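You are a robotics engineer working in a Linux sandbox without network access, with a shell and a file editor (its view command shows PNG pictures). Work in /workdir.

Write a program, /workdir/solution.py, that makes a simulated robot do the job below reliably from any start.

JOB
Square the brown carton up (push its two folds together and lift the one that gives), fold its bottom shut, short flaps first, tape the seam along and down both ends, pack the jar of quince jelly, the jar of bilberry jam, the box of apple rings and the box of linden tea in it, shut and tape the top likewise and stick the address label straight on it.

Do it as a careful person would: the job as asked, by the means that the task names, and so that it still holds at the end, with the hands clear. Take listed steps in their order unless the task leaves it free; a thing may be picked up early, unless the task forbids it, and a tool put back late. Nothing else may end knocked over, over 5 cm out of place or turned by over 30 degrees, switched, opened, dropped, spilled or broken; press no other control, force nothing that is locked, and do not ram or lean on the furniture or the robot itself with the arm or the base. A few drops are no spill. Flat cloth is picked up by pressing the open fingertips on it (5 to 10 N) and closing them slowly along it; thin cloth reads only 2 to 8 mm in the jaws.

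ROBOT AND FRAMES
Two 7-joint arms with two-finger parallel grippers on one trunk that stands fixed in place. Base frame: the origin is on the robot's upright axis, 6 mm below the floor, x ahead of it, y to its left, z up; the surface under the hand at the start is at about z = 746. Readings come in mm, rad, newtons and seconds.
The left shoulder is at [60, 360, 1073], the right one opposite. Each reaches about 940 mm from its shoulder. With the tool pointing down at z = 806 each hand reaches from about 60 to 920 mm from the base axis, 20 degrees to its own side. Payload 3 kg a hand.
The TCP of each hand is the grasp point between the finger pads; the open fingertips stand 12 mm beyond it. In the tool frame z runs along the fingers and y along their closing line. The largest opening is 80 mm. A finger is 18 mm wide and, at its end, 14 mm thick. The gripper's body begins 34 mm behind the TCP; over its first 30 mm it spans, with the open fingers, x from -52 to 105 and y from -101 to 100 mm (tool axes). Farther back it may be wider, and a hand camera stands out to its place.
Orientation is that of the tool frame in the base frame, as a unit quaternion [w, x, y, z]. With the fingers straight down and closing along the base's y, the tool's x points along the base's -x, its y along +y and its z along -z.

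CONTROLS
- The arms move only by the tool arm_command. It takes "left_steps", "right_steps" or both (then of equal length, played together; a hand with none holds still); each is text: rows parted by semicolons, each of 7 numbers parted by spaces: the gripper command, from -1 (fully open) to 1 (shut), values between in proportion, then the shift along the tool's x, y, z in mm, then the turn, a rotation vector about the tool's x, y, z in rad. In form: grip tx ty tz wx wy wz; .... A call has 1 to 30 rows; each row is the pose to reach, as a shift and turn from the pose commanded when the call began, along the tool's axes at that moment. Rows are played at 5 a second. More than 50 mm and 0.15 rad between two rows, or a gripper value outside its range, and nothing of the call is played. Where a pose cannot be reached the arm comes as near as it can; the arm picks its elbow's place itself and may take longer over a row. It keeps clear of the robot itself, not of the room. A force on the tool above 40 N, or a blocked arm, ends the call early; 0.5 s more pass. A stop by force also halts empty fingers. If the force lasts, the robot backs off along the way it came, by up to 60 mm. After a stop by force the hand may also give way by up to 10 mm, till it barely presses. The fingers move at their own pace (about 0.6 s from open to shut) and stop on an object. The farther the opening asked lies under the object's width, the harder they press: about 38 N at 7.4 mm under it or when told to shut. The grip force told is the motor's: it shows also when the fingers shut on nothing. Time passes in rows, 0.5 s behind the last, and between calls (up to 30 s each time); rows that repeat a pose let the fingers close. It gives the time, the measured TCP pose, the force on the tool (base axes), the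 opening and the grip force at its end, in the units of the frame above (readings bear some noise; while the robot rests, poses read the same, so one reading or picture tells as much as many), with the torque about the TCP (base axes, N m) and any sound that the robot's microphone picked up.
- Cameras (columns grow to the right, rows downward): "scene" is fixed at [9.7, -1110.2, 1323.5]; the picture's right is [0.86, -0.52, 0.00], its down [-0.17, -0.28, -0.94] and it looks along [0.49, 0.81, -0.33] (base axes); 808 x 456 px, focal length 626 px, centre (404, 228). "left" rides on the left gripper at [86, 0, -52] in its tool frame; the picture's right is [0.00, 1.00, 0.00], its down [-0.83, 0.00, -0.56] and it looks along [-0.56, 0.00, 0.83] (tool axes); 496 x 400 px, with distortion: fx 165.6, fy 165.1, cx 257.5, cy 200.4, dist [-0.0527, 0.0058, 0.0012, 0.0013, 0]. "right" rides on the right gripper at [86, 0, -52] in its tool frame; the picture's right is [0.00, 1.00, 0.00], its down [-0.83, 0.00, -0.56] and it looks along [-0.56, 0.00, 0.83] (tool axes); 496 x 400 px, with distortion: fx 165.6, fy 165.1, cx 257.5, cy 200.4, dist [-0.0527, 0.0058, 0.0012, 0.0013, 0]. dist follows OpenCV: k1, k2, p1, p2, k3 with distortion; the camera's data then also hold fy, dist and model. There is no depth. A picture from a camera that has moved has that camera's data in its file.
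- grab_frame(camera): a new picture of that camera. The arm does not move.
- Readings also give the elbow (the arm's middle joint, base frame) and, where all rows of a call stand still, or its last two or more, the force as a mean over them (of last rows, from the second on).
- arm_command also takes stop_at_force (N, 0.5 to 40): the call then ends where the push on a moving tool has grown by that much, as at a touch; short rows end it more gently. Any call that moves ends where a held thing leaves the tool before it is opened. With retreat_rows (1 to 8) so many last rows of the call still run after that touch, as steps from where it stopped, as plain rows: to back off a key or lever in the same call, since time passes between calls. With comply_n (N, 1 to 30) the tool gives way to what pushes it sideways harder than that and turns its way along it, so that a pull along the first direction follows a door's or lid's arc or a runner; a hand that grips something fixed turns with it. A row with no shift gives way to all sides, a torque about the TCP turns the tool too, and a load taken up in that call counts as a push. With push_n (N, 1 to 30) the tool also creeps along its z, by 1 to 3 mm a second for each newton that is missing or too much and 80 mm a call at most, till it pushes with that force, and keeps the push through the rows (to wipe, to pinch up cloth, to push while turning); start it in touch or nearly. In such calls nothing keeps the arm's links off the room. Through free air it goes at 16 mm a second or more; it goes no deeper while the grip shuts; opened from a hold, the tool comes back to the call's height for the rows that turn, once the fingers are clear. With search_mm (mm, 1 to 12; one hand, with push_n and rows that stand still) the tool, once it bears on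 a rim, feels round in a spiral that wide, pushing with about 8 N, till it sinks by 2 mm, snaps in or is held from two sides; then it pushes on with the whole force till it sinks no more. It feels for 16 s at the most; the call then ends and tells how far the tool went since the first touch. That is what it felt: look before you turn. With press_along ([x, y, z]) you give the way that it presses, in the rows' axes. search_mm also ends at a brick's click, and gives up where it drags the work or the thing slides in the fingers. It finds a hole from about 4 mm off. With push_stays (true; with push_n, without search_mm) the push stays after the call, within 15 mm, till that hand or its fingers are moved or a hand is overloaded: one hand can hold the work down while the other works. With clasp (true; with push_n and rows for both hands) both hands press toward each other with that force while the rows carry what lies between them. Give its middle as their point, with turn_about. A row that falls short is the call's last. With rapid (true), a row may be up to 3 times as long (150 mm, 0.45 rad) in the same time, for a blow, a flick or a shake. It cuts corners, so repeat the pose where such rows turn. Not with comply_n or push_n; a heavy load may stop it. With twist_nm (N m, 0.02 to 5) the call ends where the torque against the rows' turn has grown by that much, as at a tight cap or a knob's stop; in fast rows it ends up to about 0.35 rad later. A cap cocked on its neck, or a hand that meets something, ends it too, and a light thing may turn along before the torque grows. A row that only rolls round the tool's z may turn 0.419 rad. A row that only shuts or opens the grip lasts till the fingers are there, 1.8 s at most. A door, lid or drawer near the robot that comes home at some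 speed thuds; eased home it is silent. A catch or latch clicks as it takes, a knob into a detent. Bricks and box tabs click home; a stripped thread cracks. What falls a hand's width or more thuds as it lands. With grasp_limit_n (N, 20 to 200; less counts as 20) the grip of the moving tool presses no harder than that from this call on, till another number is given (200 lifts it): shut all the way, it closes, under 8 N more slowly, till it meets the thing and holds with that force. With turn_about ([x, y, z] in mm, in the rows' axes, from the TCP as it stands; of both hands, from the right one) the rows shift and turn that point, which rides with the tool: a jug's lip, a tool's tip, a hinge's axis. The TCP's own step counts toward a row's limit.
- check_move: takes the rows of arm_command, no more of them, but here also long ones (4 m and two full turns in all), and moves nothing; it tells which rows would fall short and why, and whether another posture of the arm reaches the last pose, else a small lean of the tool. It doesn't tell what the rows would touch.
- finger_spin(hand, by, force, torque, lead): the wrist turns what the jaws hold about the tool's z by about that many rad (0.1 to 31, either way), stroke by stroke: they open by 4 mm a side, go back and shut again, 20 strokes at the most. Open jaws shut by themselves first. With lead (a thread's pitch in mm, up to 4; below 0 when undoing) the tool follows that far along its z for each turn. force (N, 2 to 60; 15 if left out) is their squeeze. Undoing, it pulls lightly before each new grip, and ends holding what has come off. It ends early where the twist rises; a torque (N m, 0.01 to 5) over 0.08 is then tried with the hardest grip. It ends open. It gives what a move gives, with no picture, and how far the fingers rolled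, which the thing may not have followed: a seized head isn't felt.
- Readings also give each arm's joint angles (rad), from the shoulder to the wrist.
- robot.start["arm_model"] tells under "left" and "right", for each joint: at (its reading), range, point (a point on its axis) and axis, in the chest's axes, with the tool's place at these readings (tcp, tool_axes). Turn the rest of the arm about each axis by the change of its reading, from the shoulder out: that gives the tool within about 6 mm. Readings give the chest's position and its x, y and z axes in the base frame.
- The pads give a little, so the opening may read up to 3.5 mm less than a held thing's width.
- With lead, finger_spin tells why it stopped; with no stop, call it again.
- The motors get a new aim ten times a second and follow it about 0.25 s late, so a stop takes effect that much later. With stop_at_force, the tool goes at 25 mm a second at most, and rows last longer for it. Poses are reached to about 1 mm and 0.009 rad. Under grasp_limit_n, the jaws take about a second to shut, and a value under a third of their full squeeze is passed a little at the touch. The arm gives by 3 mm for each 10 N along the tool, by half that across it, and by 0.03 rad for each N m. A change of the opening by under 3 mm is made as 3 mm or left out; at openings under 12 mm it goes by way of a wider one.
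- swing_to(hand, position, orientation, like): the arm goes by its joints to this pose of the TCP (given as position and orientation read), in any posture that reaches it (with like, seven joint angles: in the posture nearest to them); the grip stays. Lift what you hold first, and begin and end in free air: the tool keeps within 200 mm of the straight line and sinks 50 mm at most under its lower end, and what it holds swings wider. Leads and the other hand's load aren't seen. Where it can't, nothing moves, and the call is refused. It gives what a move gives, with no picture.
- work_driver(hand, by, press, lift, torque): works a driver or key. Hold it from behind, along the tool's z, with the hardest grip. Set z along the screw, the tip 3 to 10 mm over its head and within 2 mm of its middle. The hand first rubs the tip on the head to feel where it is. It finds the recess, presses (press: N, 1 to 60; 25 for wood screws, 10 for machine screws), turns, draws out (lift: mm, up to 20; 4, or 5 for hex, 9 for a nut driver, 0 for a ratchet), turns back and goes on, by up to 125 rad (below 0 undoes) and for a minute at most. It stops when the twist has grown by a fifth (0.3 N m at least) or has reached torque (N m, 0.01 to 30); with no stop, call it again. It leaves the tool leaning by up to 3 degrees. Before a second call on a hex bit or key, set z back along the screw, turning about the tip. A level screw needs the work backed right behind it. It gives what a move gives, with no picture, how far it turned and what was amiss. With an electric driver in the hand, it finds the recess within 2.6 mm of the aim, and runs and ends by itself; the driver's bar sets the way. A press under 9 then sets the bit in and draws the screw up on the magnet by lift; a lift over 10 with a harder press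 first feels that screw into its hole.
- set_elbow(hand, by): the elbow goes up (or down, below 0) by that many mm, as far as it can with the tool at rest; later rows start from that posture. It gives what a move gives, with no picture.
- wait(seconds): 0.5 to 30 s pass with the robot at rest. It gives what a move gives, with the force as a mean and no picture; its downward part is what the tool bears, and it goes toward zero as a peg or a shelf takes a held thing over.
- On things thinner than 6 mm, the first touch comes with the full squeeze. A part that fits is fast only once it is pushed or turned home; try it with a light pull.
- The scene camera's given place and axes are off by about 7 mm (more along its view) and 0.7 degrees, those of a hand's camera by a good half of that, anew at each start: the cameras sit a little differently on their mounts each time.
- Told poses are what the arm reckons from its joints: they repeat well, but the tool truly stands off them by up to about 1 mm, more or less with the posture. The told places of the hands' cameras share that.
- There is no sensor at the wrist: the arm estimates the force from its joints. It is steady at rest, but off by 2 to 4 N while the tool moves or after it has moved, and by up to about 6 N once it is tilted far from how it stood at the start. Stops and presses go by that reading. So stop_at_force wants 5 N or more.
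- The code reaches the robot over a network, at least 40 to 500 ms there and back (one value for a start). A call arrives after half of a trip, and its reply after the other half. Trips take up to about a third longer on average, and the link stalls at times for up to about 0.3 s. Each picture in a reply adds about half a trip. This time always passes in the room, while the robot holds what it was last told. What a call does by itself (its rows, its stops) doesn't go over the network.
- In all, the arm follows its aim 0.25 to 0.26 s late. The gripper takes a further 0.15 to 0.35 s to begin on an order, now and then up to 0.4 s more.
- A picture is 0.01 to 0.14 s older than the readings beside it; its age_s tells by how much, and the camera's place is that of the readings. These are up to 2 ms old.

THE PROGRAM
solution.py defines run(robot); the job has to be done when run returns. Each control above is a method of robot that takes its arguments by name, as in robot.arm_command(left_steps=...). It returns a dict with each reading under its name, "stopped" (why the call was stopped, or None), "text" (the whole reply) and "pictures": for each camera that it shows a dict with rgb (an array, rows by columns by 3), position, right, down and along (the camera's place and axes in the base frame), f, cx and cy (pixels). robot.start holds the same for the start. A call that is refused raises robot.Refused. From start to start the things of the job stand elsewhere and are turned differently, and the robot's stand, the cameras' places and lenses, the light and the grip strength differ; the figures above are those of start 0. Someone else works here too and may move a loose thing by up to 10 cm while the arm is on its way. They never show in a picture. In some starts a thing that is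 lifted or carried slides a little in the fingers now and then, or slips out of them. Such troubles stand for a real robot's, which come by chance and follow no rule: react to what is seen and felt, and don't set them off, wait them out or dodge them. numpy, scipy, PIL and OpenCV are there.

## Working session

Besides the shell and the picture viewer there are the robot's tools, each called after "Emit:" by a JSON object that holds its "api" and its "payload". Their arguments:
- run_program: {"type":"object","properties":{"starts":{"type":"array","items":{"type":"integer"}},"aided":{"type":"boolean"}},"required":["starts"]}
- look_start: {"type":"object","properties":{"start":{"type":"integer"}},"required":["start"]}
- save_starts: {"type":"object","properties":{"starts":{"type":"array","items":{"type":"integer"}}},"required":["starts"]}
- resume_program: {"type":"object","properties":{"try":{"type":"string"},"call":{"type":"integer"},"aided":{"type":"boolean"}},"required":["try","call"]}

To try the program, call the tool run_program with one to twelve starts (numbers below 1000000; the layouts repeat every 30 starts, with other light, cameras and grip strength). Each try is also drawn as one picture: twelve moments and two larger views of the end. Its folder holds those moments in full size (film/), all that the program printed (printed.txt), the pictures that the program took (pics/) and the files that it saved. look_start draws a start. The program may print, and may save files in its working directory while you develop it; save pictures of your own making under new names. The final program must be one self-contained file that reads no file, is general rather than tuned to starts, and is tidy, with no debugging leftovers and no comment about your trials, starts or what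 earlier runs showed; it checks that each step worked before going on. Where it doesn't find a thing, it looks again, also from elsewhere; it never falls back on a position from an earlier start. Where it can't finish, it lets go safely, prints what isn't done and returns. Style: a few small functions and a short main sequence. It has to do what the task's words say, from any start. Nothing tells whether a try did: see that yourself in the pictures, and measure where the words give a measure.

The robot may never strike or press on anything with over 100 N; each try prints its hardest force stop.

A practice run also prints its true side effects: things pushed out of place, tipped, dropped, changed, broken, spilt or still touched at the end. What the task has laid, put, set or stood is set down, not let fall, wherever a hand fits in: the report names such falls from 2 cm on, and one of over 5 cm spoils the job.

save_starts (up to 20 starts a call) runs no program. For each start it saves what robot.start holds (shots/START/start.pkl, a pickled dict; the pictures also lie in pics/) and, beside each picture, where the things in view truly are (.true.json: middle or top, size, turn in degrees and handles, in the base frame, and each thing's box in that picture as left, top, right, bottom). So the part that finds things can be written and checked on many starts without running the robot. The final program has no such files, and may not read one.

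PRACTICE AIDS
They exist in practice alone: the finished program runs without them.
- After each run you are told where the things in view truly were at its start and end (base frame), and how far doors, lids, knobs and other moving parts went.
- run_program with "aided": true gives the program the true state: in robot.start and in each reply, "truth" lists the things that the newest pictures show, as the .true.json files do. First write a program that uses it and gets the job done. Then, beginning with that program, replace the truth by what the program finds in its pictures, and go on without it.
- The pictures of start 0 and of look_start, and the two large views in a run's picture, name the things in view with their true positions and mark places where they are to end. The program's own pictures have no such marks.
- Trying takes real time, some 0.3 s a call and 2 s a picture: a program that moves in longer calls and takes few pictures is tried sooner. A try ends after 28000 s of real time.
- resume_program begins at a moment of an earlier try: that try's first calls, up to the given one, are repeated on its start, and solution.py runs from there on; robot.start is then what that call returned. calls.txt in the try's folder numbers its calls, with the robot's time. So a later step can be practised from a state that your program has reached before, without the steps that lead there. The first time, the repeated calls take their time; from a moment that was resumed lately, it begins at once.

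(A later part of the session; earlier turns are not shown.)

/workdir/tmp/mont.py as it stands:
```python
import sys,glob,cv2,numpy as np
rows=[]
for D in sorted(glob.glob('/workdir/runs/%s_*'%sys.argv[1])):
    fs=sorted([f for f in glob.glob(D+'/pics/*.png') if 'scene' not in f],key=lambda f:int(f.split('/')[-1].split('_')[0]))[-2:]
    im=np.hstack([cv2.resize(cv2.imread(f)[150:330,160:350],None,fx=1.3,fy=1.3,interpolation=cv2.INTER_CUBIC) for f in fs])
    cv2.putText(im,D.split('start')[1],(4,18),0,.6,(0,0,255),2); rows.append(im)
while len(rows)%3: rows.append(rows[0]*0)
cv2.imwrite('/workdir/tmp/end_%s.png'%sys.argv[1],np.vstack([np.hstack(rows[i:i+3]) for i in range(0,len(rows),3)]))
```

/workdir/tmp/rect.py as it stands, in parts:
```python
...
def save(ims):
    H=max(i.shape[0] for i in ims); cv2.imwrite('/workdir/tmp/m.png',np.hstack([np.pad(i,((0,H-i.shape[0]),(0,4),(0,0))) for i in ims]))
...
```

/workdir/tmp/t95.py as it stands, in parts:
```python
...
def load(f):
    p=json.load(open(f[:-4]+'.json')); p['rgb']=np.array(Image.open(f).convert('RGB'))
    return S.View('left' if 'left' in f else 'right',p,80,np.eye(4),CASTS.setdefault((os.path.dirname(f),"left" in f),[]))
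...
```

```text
truly, at the start (base frame, mm): brown carton middle [472.0, 164.0, 752.0], turned -90.0 degrees; jar of quince jelly middle [442.0, 380.0, 781.0], turned 6.0 degrees; brown carton inside top [428.0, 164.0, 838.0], turned -90.0 degrees; jar of bilberry jam middle [525.0, -184.0, 781.0], turned 118.0 degrees; box of apple rings middle [432.0, -187.0, 770.0], turned -88.0 degrees; box of linden tea middle [397.0, 471.0, 768.0], turned -126.0 degrees; address label middle [628.0, 380.0, 825.0], turned -58.0 degrees; brown carton back top flap middle [567.0, -5.0, 761.0], turned to 0.0 degrees (shut 90.0, open 0.0); leaflet middle [896.0, -10.0, 883.0], turned -89.0 degrees; brown carton right top flap middle [563.0, -41.0, 755.0], turned to -0.0 degrees (shut 90.0, open 0.0); label feeder middle [650.0, 394.0, 787.0], turned -58.0 degrees; brown carton back wall middle [473.0, -6.0, 761.0], turned to 178.0 degrees (shut 90.0, open 0.0); brown carton right wall middle [473.0, -41.0, 755.0], turned to 2.0 degrees (shut 90.0, open 0.0); brown carton front top flap middle [566.0, 164.0, 752.0], turned to 0.0 degrees (shut 90.0, open 0.0); brown carton left top flap middle [562.0, 200.0, 759.0], turned to 0.0 degrees (shut 90.0, open 0.0); brown carton left wall middle [472.0, 199.0, 759.0], turned to 2.0 degrees (shut 90.0, open 0.0)
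truly, at the end (base frame, mm): brown carton middle [490.0, 89.0, 802.0], turned 0.0 degrees; address label middle [493.0, 45.0, 855.0], turned -90.0 degrees; brown carton front top flap middle [490.0, 46.0, 853.0], turned to 89.7 degrees (shut 90.0, open 0.0); brown carton back top flap middle [497.0, -41.0, 853.0], turned to 89.6 degrees (shut 90.0, open 0.0); blue tape gun middle [602.0, -355.0, 779.0], turned 21.0 degrees; brown carton back wall middle [497.0, -84.0, 802.0], turned to 92.3 degrees (shut 90.0, open 0.0); label feeder middle [650.0, 394.0, 787.0], turned -58.0 degrees; brown carton left top flap middle [415.0, 4.0, 849.0], turned to 89.7 degrees (shut 90.0, open 0.0); brown carton right top flap middle [572.0, 1.0, 849.0], turned to 89.7 degrees (shut 90.0, open 0.0); brown carton left wall middle [372.0, 2.0, 802.0], turned to 87.7 degrees (shut 90.0, open 0.0); brown carton back bottom flap middle [497.0, -41.0, 752.0], turned to 90.0 degrees (shut 90.0, open 0.0); brown carton right wall middle [615.0, 3.0, 802.0], turned to 87.7 degrees (shut 90.0, open 0.0)
truly, parts that move: brown carton back top flap turns from 90 (shut) to 0 (open) degrees: 0 at the start, 0 to 90.3 on the way, 89.6 at the end; brown carton right top flap turns from 90 (shut) to 0 (open) degrees: -0 at the start, -0 to 93.5 on the way, 89.7 at the end; brown carton back wall turns from 90 (shut) to 0 (open) degrees: 178 at the start, 85.3 to 178 on the way, 92.3 at the end; brown carton right wall turns from 90 (shut) to 0 (open) degrees: 2 at the start, 2 to 94.7 on the way, 87.7 at the end; brown carton front top flap turns from 90 (shut) to 0 (open) degrees: 0 at the start, -0.1 to 90.3 on the way, 89.7 at the end; brown carton left top flap turns from 90 (shut) to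 0 (open) degrees: 0 at the start, 0 to 92.8 on the way, 89.7 at the end; brown carton left wall turns from 90 (shut) to 0 (open) degrees: 2 at the start, 2 to 94.7 on the way, 87.7 at the end; brown carton left bottom flap turns from 90 (shut) to 0 (open) degrees: 0 at the start, 0 to 90 on the way, 89.7 at the end
The carton is packed, taped and labelled.

start 637183: the program ran to its end; ended at 1280 s after 603 calls; force stops 0; side effects: none; picture: runs/119_start637183/film.png
truly, at the start (base frame, mm): jar of quince jelly middle [479.0, 197.0, 774.0], turned -160.0 degrees; brown carton inside top [564.0, -68.0, 832.0], turned -110.0 degrees; jar of bilberry jam middle [368.0, -206.0, 774.0], turned 82.0 degrees; box of apple rings middle [437.0, -399.0, 763.0], turned 92.0 degrees; box of linden tea middle [599.0, 168.0, 761.0], turned 153.0 degrees; address label middle [742.0, 166.0, 818.0], turned -72.0 degrees; brown carton back top flap middle [635.0, -275.0, 755.0], turned to 0.0 degrees (shut 90.0, open 0.0); brown carton back wall middle [547.0, -243.0, 755.0], turned to 178.0 degrees (shut 90.0, open 0.0); leaflet middle [840.0, -210.0, 876.0], turned -112.0 degrees; brown carton back bottom flap middle [459.0, -210.0, 755.0], turned to 0.0 degrees (shut 90.0, open 0.0); brown carton left bottom flap middle [534.0, -19.0, 752.0], turned to 0.0 degrees (shut 90.0, open 0.0); blue tape gun middle [548.0, -575.0, 772.0], turned 6.0 degrees; brown carton front bottom flap middle [518.0, -51.0, 745.0], turned to 0.0 degrees (shut 90.0, open 0.0); brown carton front top flap middle [694.0, -116.0, 745.0], turned to 0.0 degrees (shut 90.0, open 0.0); brown carton left wall middle [618.0, -50.0, 752.0], turned to 2.0 degrees (shut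 90.0, open 0.0); label feeder middle [767.0, 174.0, 781.0], turned -72.0 degrees
truly, at the end (base frame, mm): brown carton middle [518.0, 89.0, 796.0], turned 0.0 degrees; address label middle [518.0, 44.0, 848.0], turned -90.0 degrees; brown carton front top flap middle [519.0, 46.0, 846.0], turned to 90.0 degrees (shut 90.0, open 0.0); brown carton back top flap middle [526.0, -41.0, 846.0], turned to 89.9 degrees (shut 90.0, open 0.0); brown carton back wall middle [526.0, -85.0, 796.0], turned to 92.3 degrees (shut 90.0, open 0.0); brown carton left top flap middle [444.0, 3.0, 843.0], turned to 89.7 degrees (shut 90.0, open 0.0); brown carton right top flap middle [601.0, 1.0, 843.0], turned to 89.7 degrees (shut 90.0, open 0.0); brown carton left wall middle [400.0, 1.0, 796.0], turned to 87.7 degrees (shut 90.0, open 0.0); blue tape gun middle [551.0, -576.0, 772.0], turned 6.0 degrees; label feeder middle [767.0, 174.0, 781.0], turned -72.0 degrees; brown carton right wall middle [644.0, 3.0, 796.0], turned to 87.7 degrees (shut 90.0, open 0.0); leaflet middle [840.0, -210.0, 876.0], turned -112.0 degrees
truly, parts that move: brown carton back top flap turns from 90 (shut) to 0 (open) degrees: 0 at the start, 0 to 90.3 on the way, 89.9 at the end; brown carton back wall turns from 90 (shut) to 0 (open) degrees: 178 at the start, 85.1 to 178 on the way, 92.3 at the end; brown carton back bottom flap turns from 90 (shut) to 0 (open) degrees: 0 at the start, -1.5 to 90.3 on the way, 90 at the end; brown carton left bottom flap turns from 90 (shut) to 0 (open) degrees: 0 at the start, 0 to 90 on the way, 89.7 at the end; brown carton front bottom flap turns from 90 (shut) to 0 (open) degrees: 0 at the start, -2 to 90.3 on the way, 90 at the end; brown carton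 front top flap turns from 90 (shut) to 0 (open) degrees: 0 at the start, 0 to 90.3 on the way, 90 at the end; brown carton left wall turns from 90 (shut) to 0 (open) degrees: 2 at the start, 2 to 94.9 on the way, 87.7 at the end; brown carton left top flap turns from 90 (shut) to 0 (open) degrees: 0 at the start, 0 to 91.9 on the way, 89.7 at the end
The carton is packed, taped and labelled.

start 759369: the program ran to its end; ended at 1357 s after 653 calls; force stops 0; side effects: none; picture: runs/119_start759369/film.png
truly, at the start (base frame, mm): brown carton middle [529.0, 36.0, 738.0], turned -102.0 degrees; jar of quince jelly middle [477.0, 304.0, 767.0], turned -99.0 degrees; brown carton inside top [485.0, 45.0, 824.0], turned -102.0 degrees; jar of bilberry jam middle [577.0, -345.0, 767.0], turned 135.0 degrees; box of apple rings middle [382.0, -324.0, 756.0], turned -116.0 degrees; box of linden tea middle [406.0, 286.0, 754.0], turned 172.0 degrees; address label middle [713.0, 178.0, 811.0], turned -92.0 degrees; label feeder middle [739.0, 177.0, 773.0], turned -92.0 degrees; brown carton back top flap middle [586.0, -150.0, 747.0], turned to 0.0 degrees (shut 90.0, open 0.0); brown carton right top flap middle [575.0, -183.0, 741.0], turned to -0.0 degrees (shut 90.0, open 0.0); brown carton back wall middle [494.0, -131.0, 747.0], turned to 178.0 degrees (shut 90.0, open 0.0); brown carton right wall middle [487.0, -165.0, 741.0], turned to 2.0 degrees (shut 90.0, open 0.0); brown carton right bottom flap middle [399.0, -147.0, 741.0], turned to -0.0 degrees (shut 90.0, open 0.0); brown carton back bottom flap middle [402.0, -112.0, 747.0], turned to 0.0 degrees (shut 90.0, open 0.0); brown carton left top flap middle [624.0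, 52.0, 744.0], turned to 0.0 degrees (shut 90.0, open 0.0); leaflet middle [834.0, -161.0, 868.0], turned -110.0 degrees
truly, at the end (base frame, mm): brown carton middle [508.0, 88.0, 788.0], turned 0.0 degrees; address label middle [513.0, 44.0, 841.0], turned -90.0 degrees; brown carton front top flap middle [508.0, 45.0, 839.0], turned to 89.9 degrees (shut 90.0, open 0.0); brown carton back top flap middle [515.0, -42.0, 839.0], turned to 89.7 degrees (shut 90.0, open 0.0); brown carton back wall middle [515.0, -85.0, 788.0], turned to 92.3 degrees (shut 90.0, open 0.0); blue tape gun middle [509.0, -492.0, 765.0], turned 1.0 degrees; brown carton left top flap middle [433.0, 3.0, 835.0], turned to 89.7 degrees (shut 90.0, open 0.0); brown carton right top flap middle [591.0, 0.0, 835.0], turned to 89.7 degrees (shut 90.0, open 0.0); brown carton left wall middle [390.0, 1.0, 788.0], turned to 87.7 degrees (shut 90.0, open 0.0); brown carton back bottom flap middle [515.0, -42.0, 738.0], turned to 90.0 degrees (shut 90.0, open 0.0); label feeder middle [739.0, 177.0, 773.0], turned -92.0 degrees; brown carton right wall middle [634.0, 2.0, 788.0], turned to 87.7 degrees (shut 90.0, open 0.0)
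truly, parts that move: brown carton back top flap turns from 90 (shut) to 0 (open) degrees: 0 at the start, -0.5 to 90.3 on the way, 89.7 at the end; brown carton right top flap turns from 90 (shut) to 0 (open) degrees: -0 at the start, -0 to 93.8 on the way, 89.7 at the end; brown carton back wall turns from 90 (shut) to 0 (open) degrees: 178 at the start, 85.4 to 178 on the way, 92.3 at the end; brown carton right wall turns from 90 (shut) to 0 (open) degrees: 2 at the start, 2 to 94.6 on the way, 87.7 at the end; brown carton right bottom flap turns from 90 (shut) to 0 (open) degrees: -0 at the start, -0 to 92.7 on the way, 89.7 at the end; brown carton back bottom flap turns from 90 (shut) to 0 (open) degrees: 0 at the start, -1.5 to 90.3 on the way, 90 at the end; brown carton left top flap turns from 90 (shut) to 0 (open) degrees: 0 at the start, 0 to 91.4 on the way, 89.7 at the end; brown carton left wall turns from 90 (shut) to 0 (open) degrees: 2 at the start, 2 to 94.6 on the way, 87.7 at the end
The apple rings has slipped from the fingers.
The carton is packed, taped and labelled.

start 689424: the program ran to its end; ended at 1406 s after 713 calls; force stops 0; side effects: none; picture: runs/119_start689424/film.png
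truly, at the start (base frame, mm): brown carton middle [375.0, 50.0, 732.0], turned -3.0 degrees; jar of quince jelly middle [380.0, 400.0, 761.0], turned 142.0 degrees; brown carton inside top [373.0, 6.0, 819.0], turned -3.0 degrees; jar of bilberry jam middle [527.0, -188.0, 761.0], turned 90.0 degrees; box of apple rings middle [317.0, -299.0, 750.0], turned -73.0 degrees; box of linden tea middle [306.0, 293.0, 748.0], turned -6.0 degrees; address label middle [499.0, 383.0, 805.0], turned -119.0 degrees; label feeder middle [521.0, 370.0, 768.0], turned -119.0 degrees; leaflet middle [814.0, -107.0, 863.0], turned -94.0 degrees; brown carton back bottom flap middle [540.0, -52.0, 742.0], turned to 0.0 degrees (shut 90.0, open 0.0); brown carton right bottom flap middle [575.0, -50.0, 735.0], turned to -0.0 degrees (shut 90.0, open 0.0); brown carton front top flap middle [380.0, 144.0, 732.0], turned to 0.0 degrees (shut 90.0, open 0.0); brown carton left top flap middle [345.0, 142.0, 739.0], turned to 0.0 degrees (shut 90.0, open 0.0); brown carton back top flap middle [550.0, 135.0, 742.0], turned to 0.0 degrees (shut 90.0, open 0.0); brown carton back wall middle [545.0, 41.0, 742.0], turned to 178.0 degrees (shut 90.0, open 0.0); blue tape gun middle [476.0, -439.0, 759.0], turned -8.0 degrees
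truly, at the end (base frame, mm): brown carton middle [440.0, 18.0, 783.0], turned 1.0 degrees; address label middle [446.0, -25.0, 835.0], turned -88.0 degrees; brown carton back top flap middle [448.0, -112.0, 833.0], turned to 89.9 degrees (shut 90.0, open 0.0); label feeder middle [521.0, 370.0, 768.0], turned -119.0 degrees; brown carton back wall middle [448.0, -155.0, 783.0], turned to 92.3 degrees (shut 90.0, open 0.0); brown carton right top flap middle [523.0, -69.0, 830.0], turned to 89.7 degrees (shut 90.0, open 0.0); brown carton left top flap middle [365.0, -68.0, 830.0], turned to 89.7 degrees (shut 90.0, open 0.0); blue tape gun middle [485.0, -440.0, 759.0], turned -8.0 degrees; brown carton front top flap middle [440.0, -25.0, 833.0], turned to 90.0 degrees (shut 90.0, open 0.0); brown carton right wall middle [566.0, -67.0, 783.0], turned to 87.7 degrees (shut 90.0, open 0.0); brown carton back bottom flap middle [448.0, -112.0, 732.0], turned to 90.0 degrees (shut 90.0, open 0.0); brown carton left wall middle [322.0, -70.0, 783.0], turned to 87.7 degrees (shut 90.0, open 0.0); brown carton front bottom flap middle [440.0, -25.0, 732.0], turned to 90.0 degrees (shut 90.0, open 0.0)
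truly, parts that move: brown carton back bottom flap turns from 90 (shut) to 0 (open) degrees: 0 at the start, -1.5 to 90.3 on the way, 90 at the end; brown carton right bottom flap turns from 90 (shut) to 0 (open) degrees: -0 at the start, -0.1 to 91.8 on the way, 89.7 at the end; brown carton front top flap turns from 90 (shut) to 0 (open) degrees: 0 at the start, -0.5 to 90.3 on the way, 90 at the end; brown carton left top flap turns from 90 (shut) to 0 (open) degrees: 0 at the start, 0 to 91.8 on the way, 89.7 at the end; brown carton back top flap turns from 90 (shut) to 0 (open) degrees: 0 at the start, -0.6 to 90.3 on the way, 89.9 at the end; brown carton back wall turns from 90 (shut) to 0 (open) degrees: 178 at the start, 85 to 178 on the way, 92.3 at the end; brown carton right top flap turns from 90 (shut) to 0 (open) degrees: -0 at the start, -0 to 93.6 on the way, 89.7 at the end; brown carton front bottom flap turns from 90 (shut) to 0 (open) degrees: 0 at the start, -2.2 to 90.3 on the way, 90 at the end
The quince jelly has slipped from the fingers.
The tape gun has slipped from the fingers.
The carton is packed, taped and labelled.

start 718383: the program ran to its end; ended at 1292 s after 600 calls; force stops 0; side effects: none; picture: runs/119_start718383/film.png
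truly, at the start (base frame, mm): brown carton middle [459.0, 113.0, 745.0], turned -50.0 degrees; jar of quince jelly middle [467.0, 343.0, 774.0], turned -24.0 degrees; brown carton inside top [424.0, 85.0, 832.0], turned -50.0 degrees; jar of bilberry jam middle [405.0, -140.0, 774.0], turned 23.0 degrees; box of apple rings middle [357.0, -263.0, 763.0], turned -89.0 degrees; box of linden tea middle [497.0, 453.0, 761.0], turned 68.0 degrees; address label middle [650.0, 348.0, 818.0], turned -81.0 degrees; leaflet middle [838.0, -143.0, 876.0], turned -97.0 degrees; label feeder middle [675.0, 352.0, 781.0], turned -81.0 degrees; brown carton left top flap middle [505.0, 198.0, 752.0], turned to 0.0 degrees (shut 90.0, open 0.0); brown carton right wall middle [591.0, -44.0, 748.0], turned to 2.0 degrees (shut 90.0, open 0.0); brown carton front top flap middle [531.0, 174.0, 745.0], turned to 0.0 degrees (shut 90.0, open 0.0); brown carton back wall middle [568.0, -17.0, 755.0], turned to 178.0 degrees (shut 90.0, open 0.0); brown carton right top flap middle [659.0, 14.0, 748.0], turned to -0.0 degrees (shut 90.0, open 0.0); brown carton right bottom flap middle [521.0, -102.0, 748.0], turned to -0.0 degrees (shut 90.0, open 0.0); brown carton back top flap middle [640.0, 43.0, 755.0], turned to 0.0 degrees (shut 90.0, open 0.0)
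truly, at the end (base frame, mm): brown carton middle [509.0, 89.0, 796.0], turned 0.0 degrees; address label middle [513.0, 44.0, 848.0], turned -90.0 degrees; blue tape gun middle [427.0, -410.0, 772.0], turned -8.0 degrees; brown carton front top flap middle [509.0, 46.0, 846.0], turned to 90.0 degrees (shut 90.0, open 0.0); brown carton back top flap middle [515.0, -41.0, 846.0], turned to 89.9 degrees (shut 90.0, open 0.0); brown carton back wall middle [515.0, -84.0, 796.0], turned to 92.3 degrees (shut 90.0, open 0.0); label feeder middle [675.0, 352.0, 781.0], turned -81.0 degrees; brown carton left top flap middle [434.0, 4.0, 843.0], turned to 89.7 degrees (shut 90.0, open 0.0); brown carton right top flap middle [591.0, 1.0, 843.0], turned to 89.7 degrees (shut 90.0, open 0.0); brown carton left wall middle [390.0, 3.0, 796.0], turned to 87.7 degrees (shut 90.0, open 0.0); brown carton back bottom flap middle [515.0, -41.0, 745.0], turned to 90.0 degrees (shut 90.0, open 0.0); brown carton right wall middle [634.0, 2.0, 796.0], turned to 87.7 degrees (shut 90.0, open 0.0)
truly, parts that move: brown carton left top flap turns from 90 (shut) to 0 (open) degrees: 0 at the start, -0.1 to 92.9 on the way, 89.7 at the end; brown carton right wall turns from 90 (shut) to 0 (open) degrees: 2 at the start, 2 to 94.9 on the way, 87.7 at the end; brown carton front top flap turns from 90 (shut) to 0 (open) degrees: 0 at the start, 0 to 90.3 on the way, 90 at the end; brown carton back wall turns from 90 (shut) to 0 (open) degrees: 178 at the start, 85.1 to 178 on the way, 92.3 at the end; brown carton right top flap turns from 90 (shut) to 0 (open) degrees: -0 at the start, -0 to 93.9 on the way, 89.7 at the end; brown carton right bottom flap turns from 90 (shut) to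 0 (open) degrees: -0 at the start, -0.2 to 92.1 on the way, 89.7 at the end; brown carton back top flap turns from 90 (shut) to 0 (open) degrees: 0 at the start, 0 to 90.3 on the way, 89.9 at the end; brown carton back bottom flap turns from 90 (shut) to 0 (open) degrees: 0 at the start, -1.5 to 90.3 on the way, 90 at the end
The carton is packed, taped and labelled.

start 403549: the program ran to its end; ended at 1441 s after 599 calls; force stops 0; side effects: none; picture: runs/119_start403549/film.png
truly, at the start (base frame, mm): brown carton middle [485.0, 62.0, 747.0], turned -88.0 degrees; jar of quince jelly middle [327.0, 259.0, 777.0], turned 126.0 degrees; brown carton inside top [440.0, 61.0, 834.0], turned -88.0 degrees; jar of bilberry jam middle [518.0, -306.0, 777.0], turned -172.0 degrees; box of apple rings middle [599.0, -288.0, 766.0], turned 12.0 degrees; box of linden tea middle [373.0, 360.0, 764.0], turned -141.0 degrees; address label middle [614.0, 296.0, 821.0], turned -88.0 degrees; label feeder middle [639.0, 297.0, 783.0], turned -88.0 degrees; brown carton back wall middle [490.0, -108.0, 757.0], turned to 178.0 degrees (shut 90.0, open 0.0); brown carton right wall middle [490.0, -143.0, 750.0], turned to 2.0 degrees (shut 90.0, open 0.0); brown carton left top flap middle [574.0, 100.0, 754.0], turned to 0.0 degrees (shut 90.0, open 0.0); brown carton left wall middle [484.0, 97.0, 754.0], turned to 2.0 degrees (shut 90.0, open 0.0); brown carton back top flap middle [583.0, -105.0, 757.0], turned to 0.0 degrees (shut 90.0, open 0.0); brown carton back bottom flap middle [396.0, -110.0, 757.0], turned to 0.0 degrees (shut 90.0, open 0.0); brown carton right top flap middle [580.0, -140.0, 750.0], turned to -0.0 degrees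 (shut 90.0, open 0.0); brown carton right bottom flap middle [401.0, -145.0, 750.0], turned to -0.0 degrees (shut 90.0, open 0.0)
truly, at the end (base frame, mm): brown carton middle [470.0, 39.0, 798.0], turned 0.0 degrees; address label middle [474.0, -6.0, 851.0], turned -90.0 degrees; brown carton back top flap middle [476.0, -92.0, 849.0], turned to 89.9 degrees (shut 90.0, open 0.0); brown carton back wall middle [476.0, -135.0, 798.0], turned to 92.3 degrees (shut 90.0, open 0.0); label feeder middle [640.0, 297.0, 783.0], turned -88.0 degrees; brown carton right top flap middle [552.0, -50.0, 845.0], turned to 89.7 degrees (shut 90.0, open 0.0); brown carton left top flap middle [394.0, -47.0, 845.0], turned to 89.7 degrees (shut 90.0, open 0.0); blue tape gun middle [540.0, -433.0, 775.0], turned 7.0 degrees; brown carton front top flap middle [470.0, -5.0, 849.0], turned to 90.0 degrees (shut 90.0, open 0.0); brown carton back bottom flap middle [476.0, -92.0, 747.0], turned to 90.0 degrees (shut 90.0, open 0.0); brown carton left wall middle [351.0, -48.0, 798.0], turned to 87.7 degrees (shut 90.0, open 0.0); brown carton right wall middle [595.0, -48.0, 798.0], turned to 87.7 degrees (shut 90.0, open 0.0); brown carton front bottom flap middle [470.0, -5.0, 747.0], turned to 90.0 degrees (shut 90.0, open 0.0)
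truly, parts that move: brown carton back wall turns from 90 (shut) to 0 (open) degrees: 178 at the start, 85.1 to 178 on the way, 92.3 at the end; brown carton right wall turns from 90 (shut) to 0 (open) degrees: 2 at the start, 2 to 94.9 on the way, 87.7 at the end; brown carton left top flap turns from 90 (shut) to 0 (open) degrees: 0 at the start, 0 to 92.9 on the way, 89.7 at the end; brown carton left wall turns from 90 (shut) to 0 (open) degrees: 2 at the start, 2 to 94.9 on the way, 87.7 at the end; brown carton back top flap turns from 90 (shut) to 0 (open) degrees: 0 at the start, -0.5 to 90.3 on the way, 89.9 at the end; brown carton back bottom flap turns from 90 (shut) to 0 (open) degrees: 0 at the start, -1.5 to 90.3 on the way, 90 at the end; brown carton right top flap turns from 90 (shut) to 0 (open) degrees: -0 at the start, -0 to 93.7 on the way, 89.7 at the end; brown carton right bottom flap turns from 90 (shut) to 0 (open) degrees: -0 at the start, -0 to 91.2 on the way, 89.7 at the end
The carton is packed, taped and labelled.

start 639322: the program ran to its end; ended at 1336 s after 601 calls; force stops 0; side effects: none; picture: runs/119_start639322/film.png
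truly, at the start (base frame, mm): brown carton middle [530.0, 43.0, 742.0], turned -93.0 degrees; jar of quince jelly middle [423.0, 295.0, 771.0], turned 111.0 degrees; brown carton inside top [486.0, 45.0, 828.0], turned -93.0 degrees; jar of bilberry jam middle [535.0, -298.0, 771.0], turned -96.0 degrees; box of apple rings middle [392.0, -293.0, 760.0], turned -108.0 degrees; box of linden tea middle [551.0, 348.0, 758.0], turned -110.0 degrees; address label middle [705.0, 192.0, 815.0], turned -64.0 degrees; label feeder middle [728.0, 204.0, 777.0], turned -64.0 degrees; brown carton back top flap middle [614.0, -132.0, 751.0], turned to 0.0 degrees (shut 90.0, open 0.0); brown carton back wall middle [520.0, -127.0, 751.0], turned to 178.0 degrees (shut 90.0, open 0.0); brown carton right wall middle [518.0, -162.0, 745.0], turned to 2.0 degrees (shut 90.0, open 0.0); leaflet middle [842.0, -126.0, 872.0], turned -103.0 degrees; brown carton back bottom flap middle [426.0, -121.0, 751.0], turned to 0.0 degrees (shut 90.0, open 0.0); brown carton right bottom flap middle [428.0, -156.0, 745.0], turned to -0.0 degrees (shut 90.0, open 0.0); brown carton left top flap middle [622.0, 72.0, 748.0], turned to 0.0 degrees (shut 90.0, open 0.0); brown carton left wall middle [532.0, 78.0, 748.0], turned to 2.0 degrees (shut 90.0, open 0.0)
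truly, at the end (base frame, mm): brown carton middle [498.0, 89.0, 792.0], turned 0.0 degrees; address label middle [502.0, 45.0, 845.0], turned -90.0 degrees; brown carton front top flap middle [498.0, 46.0, 843.0], turned to 89.6 degrees (shut 90.0, open 0.0); brown carton back top flap middle [505.0, -41.0, 843.0], turned to 89.5 degrees (shut 90.0, open 0.0); brown carton back wall middle [505.0, -84.0, 792.0], turned to 92.3 degrees (shut 90.0, open 0.0); brown carton left top flap middle [423.0, 4.0, 839.0], turned to 89.7 degrees (shut 90.0, open 0.0); blue tape gun middle [621.0, -448.0, 769.0], turned -5.0 degrees; brown carton right top flap middle [580.0, 1.0, 839.0], turned to 89.7 degrees (shut 90.0, open 0.0); label feeder middle [728.0, 204.0, 777.0], turned -64.0 degrees; brown carton left wall middle [380.0, 2.0, 792.0], turned to 87.7 degrees (shut 90.0, open 0.0); brown carton back bottom flap middle [505.0, -41.0, 742.0], turned to 90.0 degrees (shut 90.0, open 0.0); brown carton right wall middle [624.0, 3.0, 792.0], turned to 87.7 degrees (shut 90.0, open 0.0)
truly, parts that move: brown carton back top flap turns from 90 (shut) to 0 (open) degrees: 0 at the start, -0.2 to 90.3 on the way, 89.5 at the end; brown carton back wall turns from 90 (shut) to 0 (open) degrees: 178 at the start, 84.9 to 178 on the way, 92.3 at the end; brown carton right wall turns from 90 (shut) to 0 (open) degrees: 2 at the start, 2 to 95.1 on the way, 87.7 at the end; brown carton back bottom flap turns from 90 (shut) to 0 (open) degrees: 0 at the start, -1.5 to 90.3 on the way, 90 at the end; brown carton right bottom flap turns from 90 (shut) to 0 (open) degrees: -0 at the start, -0 to 91.4 on the way, 89.7 at the end; brown carton left top flap turns from 90 (shut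) to 0 (open) degrees: 0 at the start, 0 to 92.5 on the way, 89.7 at the end; brown carton left wall turns from 90 (shut) to 0 (open) degrees: 2 at the start, 2 to 95.1 on the way, 87.7 at the end; brown carton front top flap turns from 90 (shut) to 0 (open) degrees: 0 at the start, 0 to 90.3 on the way, 89.6 at the end
The carton is packed, taped and labelled.

start 803077: the program ran to its end; ended at 1371 s after 603 calls; force stops 0; side effects: none; picture: runs/119_start803077/film.png
truly, at the start (base frame, mm): brown carton middle [505.0, 158.0, 735.0], turned -113.0 degrees; jar of quince jelly middle [555.0, 483.0, 764.0], turned -58.0 degrees; brown carton inside top [464.0, 176.0, 822.0], turned -113.0 degrees; jar of bilberry jam middle [623.0, -196.0, 764.0], turned 139.0 degrees; box of apple rings middle [490.0, -212.0, 753.0], turned -133.0 degrees; box of linden tea middle [508.0, 382.0, 751.0], turned -77.0 degrees; address label middle [686.0, 355.0, 808.0], turned -83.0 degrees; leaflet middle [811.0, -47.0, 866.0], turned -84.0 degrees; brown carton back top flap middle [524.0, -35.0, 745.0], turned to 0.0 degrees (shut 90.0, open 0.0); brown carton right top flap middle [507.0, -66.0, 738.0], turned to -0.0 degrees (shut 90.0, open 0.0); label feeder middle [712.0, 359.0, 771.0], turned -83.0 degrees; brown carton left bottom flap middle [436.0, 226.0, 742.0], turned to 0.0 degrees (shut 90.0, open 0.0); brown carton back wall middle [438.0, 2.0, 745.0], turned to 178.0 degrees (shut 90.0, open 0.0); brown carton right wall middle [424.0, -31.0, 738.0], turned to 2.0 degrees (shut 90.0, open 0.0); brown carton front top flap middle [591.0, 121.0, 735.0], turned to 0.0 degrees (shut 90.0, open 0.0); brown carton left wall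 middle [518.0, 190.0, 742.0], turned to 2.0 degrees (shut 90.0, open 0.0)
truly, at the end (base frame, mm): brown carton middle [509.0, 89.0, 786.0], turned 0.0 degrees; address label middle [514.0, 43.0, 838.0], turned -89.0 degrees; brown carton front top flap middle [509.0, 45.0, 836.0], turned to 90.0 degrees (shut 90.0, open 0.0); blue tape gun middle [564.0, -385.0, 762.0], turned -16.0 degrees; brown carton back top flap middle [516.0, -42.0, 836.0], turned to 89.9 degrees (shut 90.0, open 0.0); brown carton back wall middle [516.0, -85.0, 786.0], turned to 92.3 degrees (shut 90.0, open 0.0); brown carton left top flap middle [434.0, 3.0, 833.0], turned to 89.7 degrees (shut 90.0, open 0.0); label feeder middle [712.0, 358.0, 771.0], turned -83.0 degrees; brown carton right top flap middle [591.0, 0.0, 833.0], turned to 89.7 degrees (shut 90.0, open 0.0); brown carton left wall middle [391.0, 1.0, 786.0], turned to 87.7 degrees (shut 90.0, open 0.0); brown carton right wall middle [634.0, 2.0, 786.0], turned to 87.7 degrees (shut 90.0, open 0.0)
truly, parts that move: brown carton back top flap turns from 90 (shut) to 0 (open) degrees: 0 at the start, -0.2 to 90.3 on the way, 89.9 at the end; brown carton right top flap turns from 90 (shut) to 0 (open) degrees: -0 at the start, -0 to 93.8 on the way, 89.7 at the end; brown carton left bottom flap turns from 90 (shut) to 0 (open) degrees: 0 at the start, 0 to 90 on the way, 89.7 at the end; brown carton back wall turns from 90 (shut) to 0 (open) degrees: 178 at the start, 85.2 to 178 on the way, 92.3 at the end; brown carton right wall turns from 90 (shut) to 0 (open) degrees: 2 at the start, 2 to 94.8 on the way, 87.7 at the end; brown carton front top flap turns from 90 (shut) to 0 (open) degrees: 0 at the start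, 0 to 90.3 on the way, 90 at the end; brown carton left wall turns from 90 (shut) to 0 (open) degrees: 2 at the start, 2 to 94.8 on the way, 87.7 at the end; brown carton left top flap turns from 90 (shut) to 0 (open) degrees: 0 at the start, -0.1 to 92.6 on the way, 89.7 at the end
The carton is packed, taped and labelled.

start 865428: the program ran to its end; ended at 1575 s after 628 calls; force stops 0; side effects: none; picture: runs/119_start865428/film.png
truly, at the start (base frame, mm): brown carton middle [476.0, 29.0, 734.0], turned -85.0 degrees; jar of quince jelly middle [398.0, 298.0, 763.0], turned 101.0 degrees; brown carton inside top [431.0, 25.0, 821.0], turned -85.0 degrees; jar of bilberry jam middle [459.0, -304.0, 763.0], turned 0.0 degrees; box of apple rings middle [367.0, -352.0, 752.0], turned 75.0 degrees; box of linden tea middle [487.0, 275.0, 750.0], turned 41.0 degrees; address label middle [591.0, 269.0, 808.0], turned -85.0 degrees; brown carton right top flap middle [583.0, -168.0, 737.0], turned to -0.0 degrees (shut 90.0, open 0.0); label feeder middle [617.0, 271.0, 770.0], turned -85.0 degrees; brown carton back top flap middle [583.0, -133.0, 744.0], turned to 0.0 degrees (shut 90.0, open 0.0); blue tape gun middle [551.0, -465.0, 761.0], turned 10.0 degrees; brown carton right wall middle [493.0, -176.0, 737.0], turned to 2.0 degrees (shut 90.0, open 0.0); brown carton back wall middle [490.0, -141.0, 744.0], turned to 178.0 degrees (shut 90.0, open 0.0); leaflet middle [874.0, -74.0, 865.0], turned -85.0 degrees; brown carton left top flap middle [563.0, 71.0, 741.0], turned to 0.0 degrees (shut 90.0, open 0.0); brown carton left wall middle [473.0, 64.0, 741.0], turned to 2.0 degrees (shut 90.0, open 0.0)
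truly, at the end (base frame, mm): brown carton middle [447.0, 9.0, 785.0], turned 0.0 degrees; address label middle [447.0, -36.0, 838.0], turned -89.0 degrees; brown carton back top flap middle [455.0, -122.0, 836.0], turned to 89.9 degrees (shut 90.0, open 0.0); brown carton back wall middle [455.0, -165.0, 785.0], turned to 92.3 degrees (shut 90.0, open 0.0); brown carton right top flap middle [530.0, -79.0, 832.0], turned to 89.7 degrees (shut 90.0, open 0.0); brown carton left top flap middle [372.0, -77.0, 832.0], turned to 89.7 degrees (shut 90.0, open 0.0); label feeder middle [617.0, 271.0, 770.0], turned -85.0 degrees; brown carton front top flap middle [448.0, -35.0, 836.0], turned to 90.0 degrees (shut 90.0, open 0.0); blue tape gun middle [558.0, -462.0, 761.0], turned 11.0 degrees; brown carton right wall middle [573.0, -77.0, 785.0], turned to 87.7 degrees (shut 90.0, open 0.0); brown carton back bottom flap middle [455.0, -122.0, 734.0], turned to 90.0 degrees (shut 90.0, open 0.0); brown carton left wall middle [329.0, -79.0, 785.0], turned to 87.7 degrees (shut 90.0, open 0.0); brown carton front bottom flap middle [448.0, -35.0, 734.0], turned to 90.0 degrees (shut 90.0, open 0.0)
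truly, parts that move: brown carton right top flap turns from 90 (shut) to 0 (open) degrees: -0 at the start, -0 to 93.7 on the way, 89.7 at the end; brown carton back top flap turns from 90 (shut) to 0 (open) degrees: 0 at the start, -1 to 90.3 on the way, 89.9 at the end; brown carton right wall turns from 90 (shut) to 0 (open) degrees: 2 at the start, 2 to 95.1 on the way, 87.7 at the end; brown carton back wall turns from 90 (shut) to 0 (open) degrees: 178 at the start, 84.9 to 178 on the way, 92.3 at the end; brown carton left top flap turns from 90 (shut) to 0 (open) degrees: 0 at the start, 0 to 92.6 on the way, 89.7 at the end; brown carton left wall turns from 90 (shut) to 0 (open) degrees: 2 at the start, 2 to 95.1 on the way, 87.7 at the end; brown carton left bottom flap turns from 90 (shut) to 0 (open) degrees: 0 at the start, 0 to 90.1 on the way, 89.7 at the end; brown carton front top flap turns from 90 (shut) to 0 (open) degrees: 0 at the start, -0.5 to 90.3 on the way, 90 at the end
tape_top: a pose was out of reach
The carton is packed, taped and labelled.
```

```bash
cd /workdir && python3 tmp/mont.py 119; cmp solution.py tmp/solution_118.py && echo same; python3 - <<'E'
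import glob,json
from PIL import Image, ImageDraw
import numpy as np, cv2
# the last hand picture that shows the green box, i.e. the open packed carton
ds=sorted(glob.glob('runs/119_*'))
im=Image.new('RGB',(4*420,3*339))
for i,d in enumerate(ds):
    best=None
    for f in sorted(glob.glob(d+'/pics/*_right.png')):
        p=json.load(open(f[:-4]+'.json'))['position']
        a=np.array(Image.open(f).convert('RGB')).astype(float)+2
        a/=np.median(a[-40:,100:-100],(0,1))
        r,g,b=np.log(a).transpose(2,0,1)
        if ((r-g<-.08)&(g-b>.3))[60:200,280:450].sum()>25 and abs(p[1]+290)<15: best=f
    p=Image.open(best).convert('RGB').crop((230,20,496,235)).resize((420,339),Image.BICUBIC)
    ImageDraw.Draw(p).text((4,4),best[14:],fill=(255,0,0)); im.paste(p,((i%4)*420,(i//4)*339))
im.save('tmp/packed_119.png')
E
```

```text
same
```

View /workdir/tmp/end_119.png

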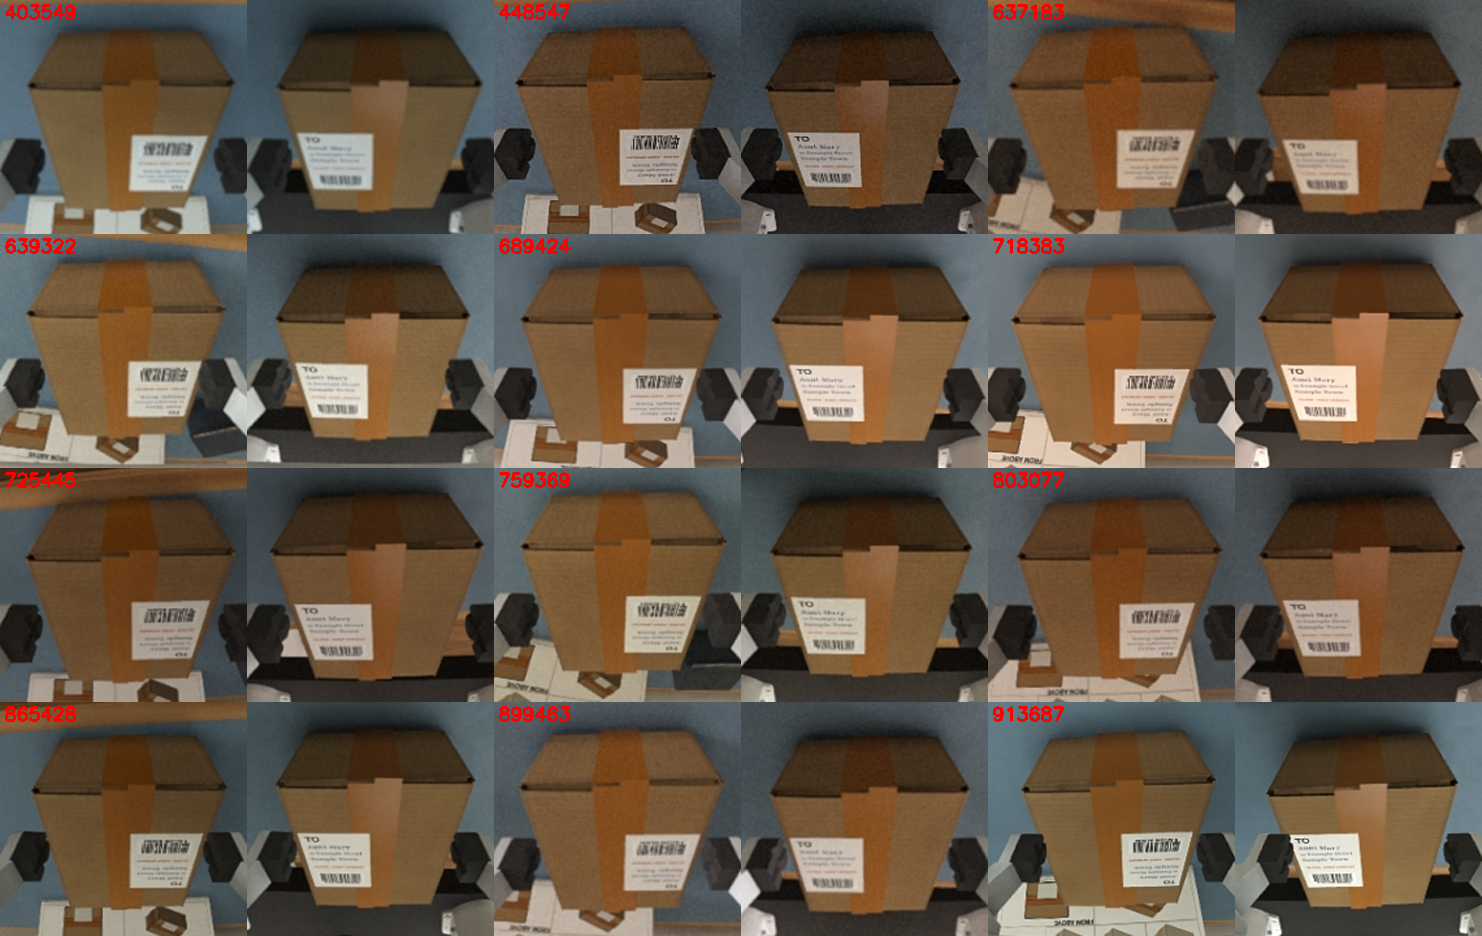

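View /workdir/tmp/packed_119.png

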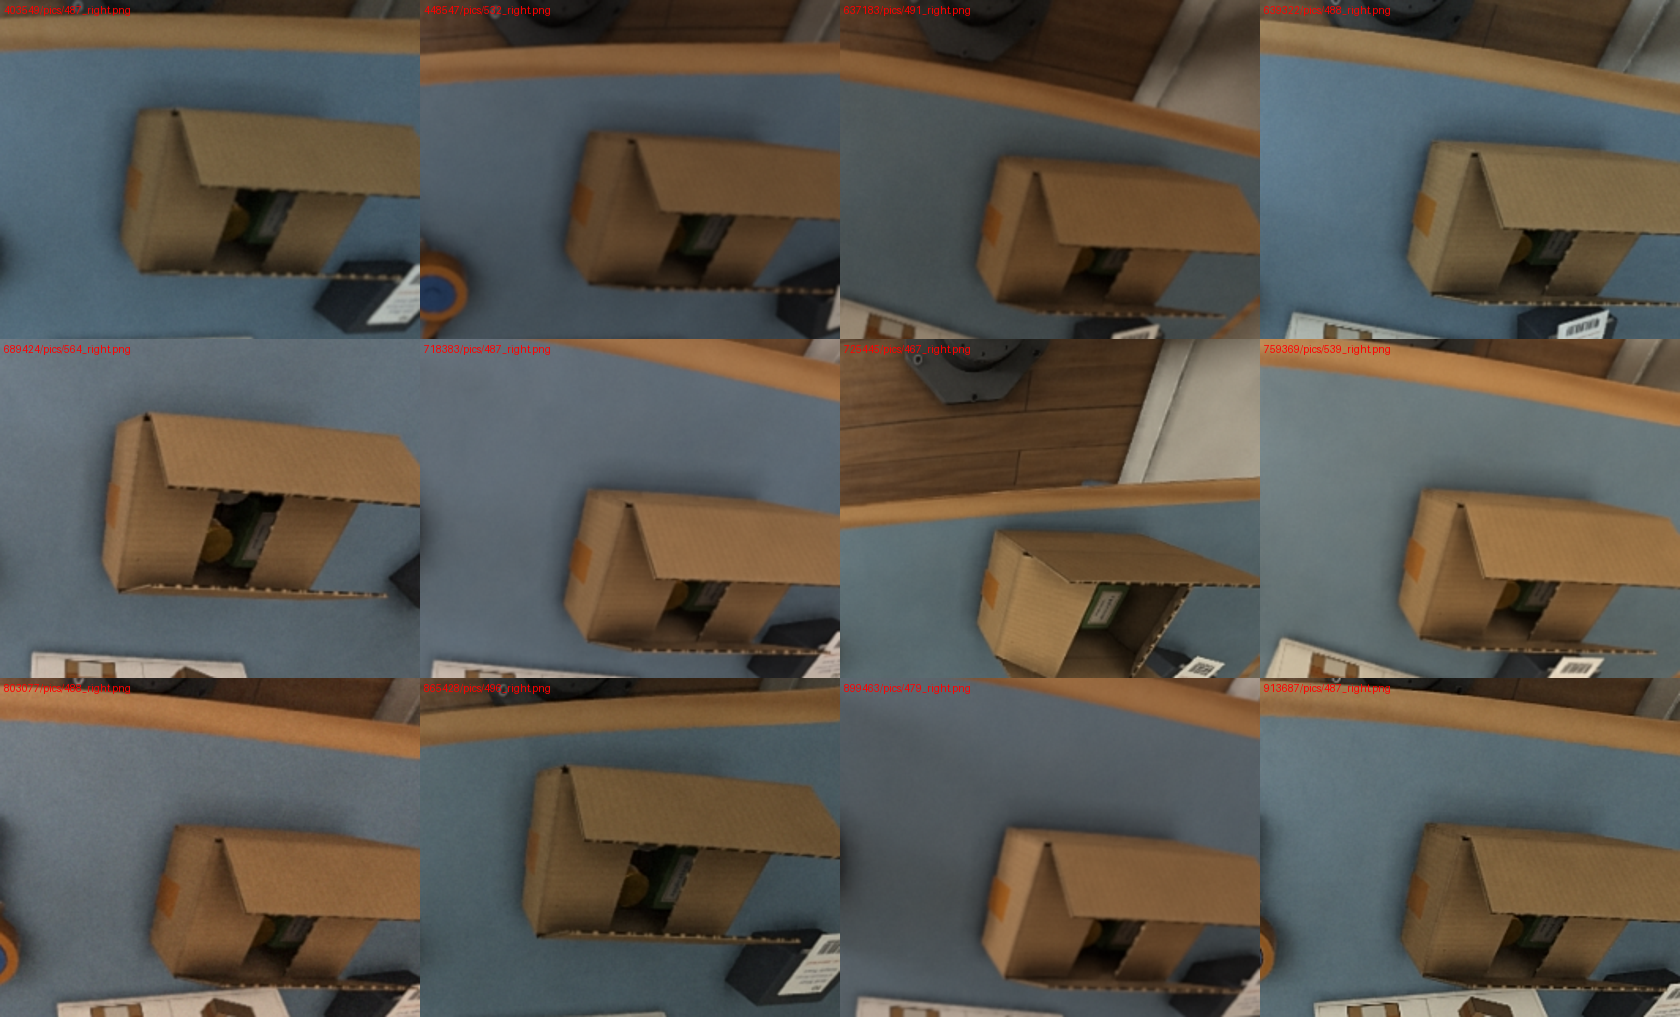

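```bash
cd /workdir && python3 - <<'E'
import glob,json
from PIL import Image, ImageDraw
import numpy as np
ds=sorted(glob.glob('runs/119_*'))
im=Image.new('RGB',(6*280,4*260))
for i,d in enumerate(ds):
    fs=sorted(glob.glob(d+'/pics/*_right.png')); best=None
    for k,f in enumerate(fs):
        p=json.load(open(f[:-4]+'.json'))['position']
        a=np.array(Image.open(f).convert('RGB')).astype(float)+2
        a/=np.median(a[-40:,100:-100],(0,1))
        r,g,b=np.log(a).transpose(2,0,1)
        if ((r-g<-.08)&(g-b>.3))[60:200,280:450].sum()>25 and abs(p[1]+290)<15: best=k
    f=fs[best-(1 if '725445' in d else 4)]
    n=int(f.split('/')[-1][:3])
    for j,g in enumerate((f'{d}/pics/{n-1:03d}_left.png',f)):
        try: p=Image.open(g).convert('RGB')
        except Exception: continue
        p=p.crop((90,130,260,288) if j==0 else (255,130,425,288)).resize((280,260),Image.BICUBIC).point(lambda v:min(255,int(255*(v/255)**.7)))
        ImageDraw.Draw(p).text((4,4),g[14:],fill=(255,0,0)); im.paste(p,((i%3*2+j)*280,(i//3)*260))
im.save('tmp/packed_119.png')
E
python3 -m pyflakes solution.py 2>&1 | head -3; grep -n "open(\|pickle\|truth\|imwrite\|\.save(" solution.py
```

```text
python3.13: No module named pyflakes
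```

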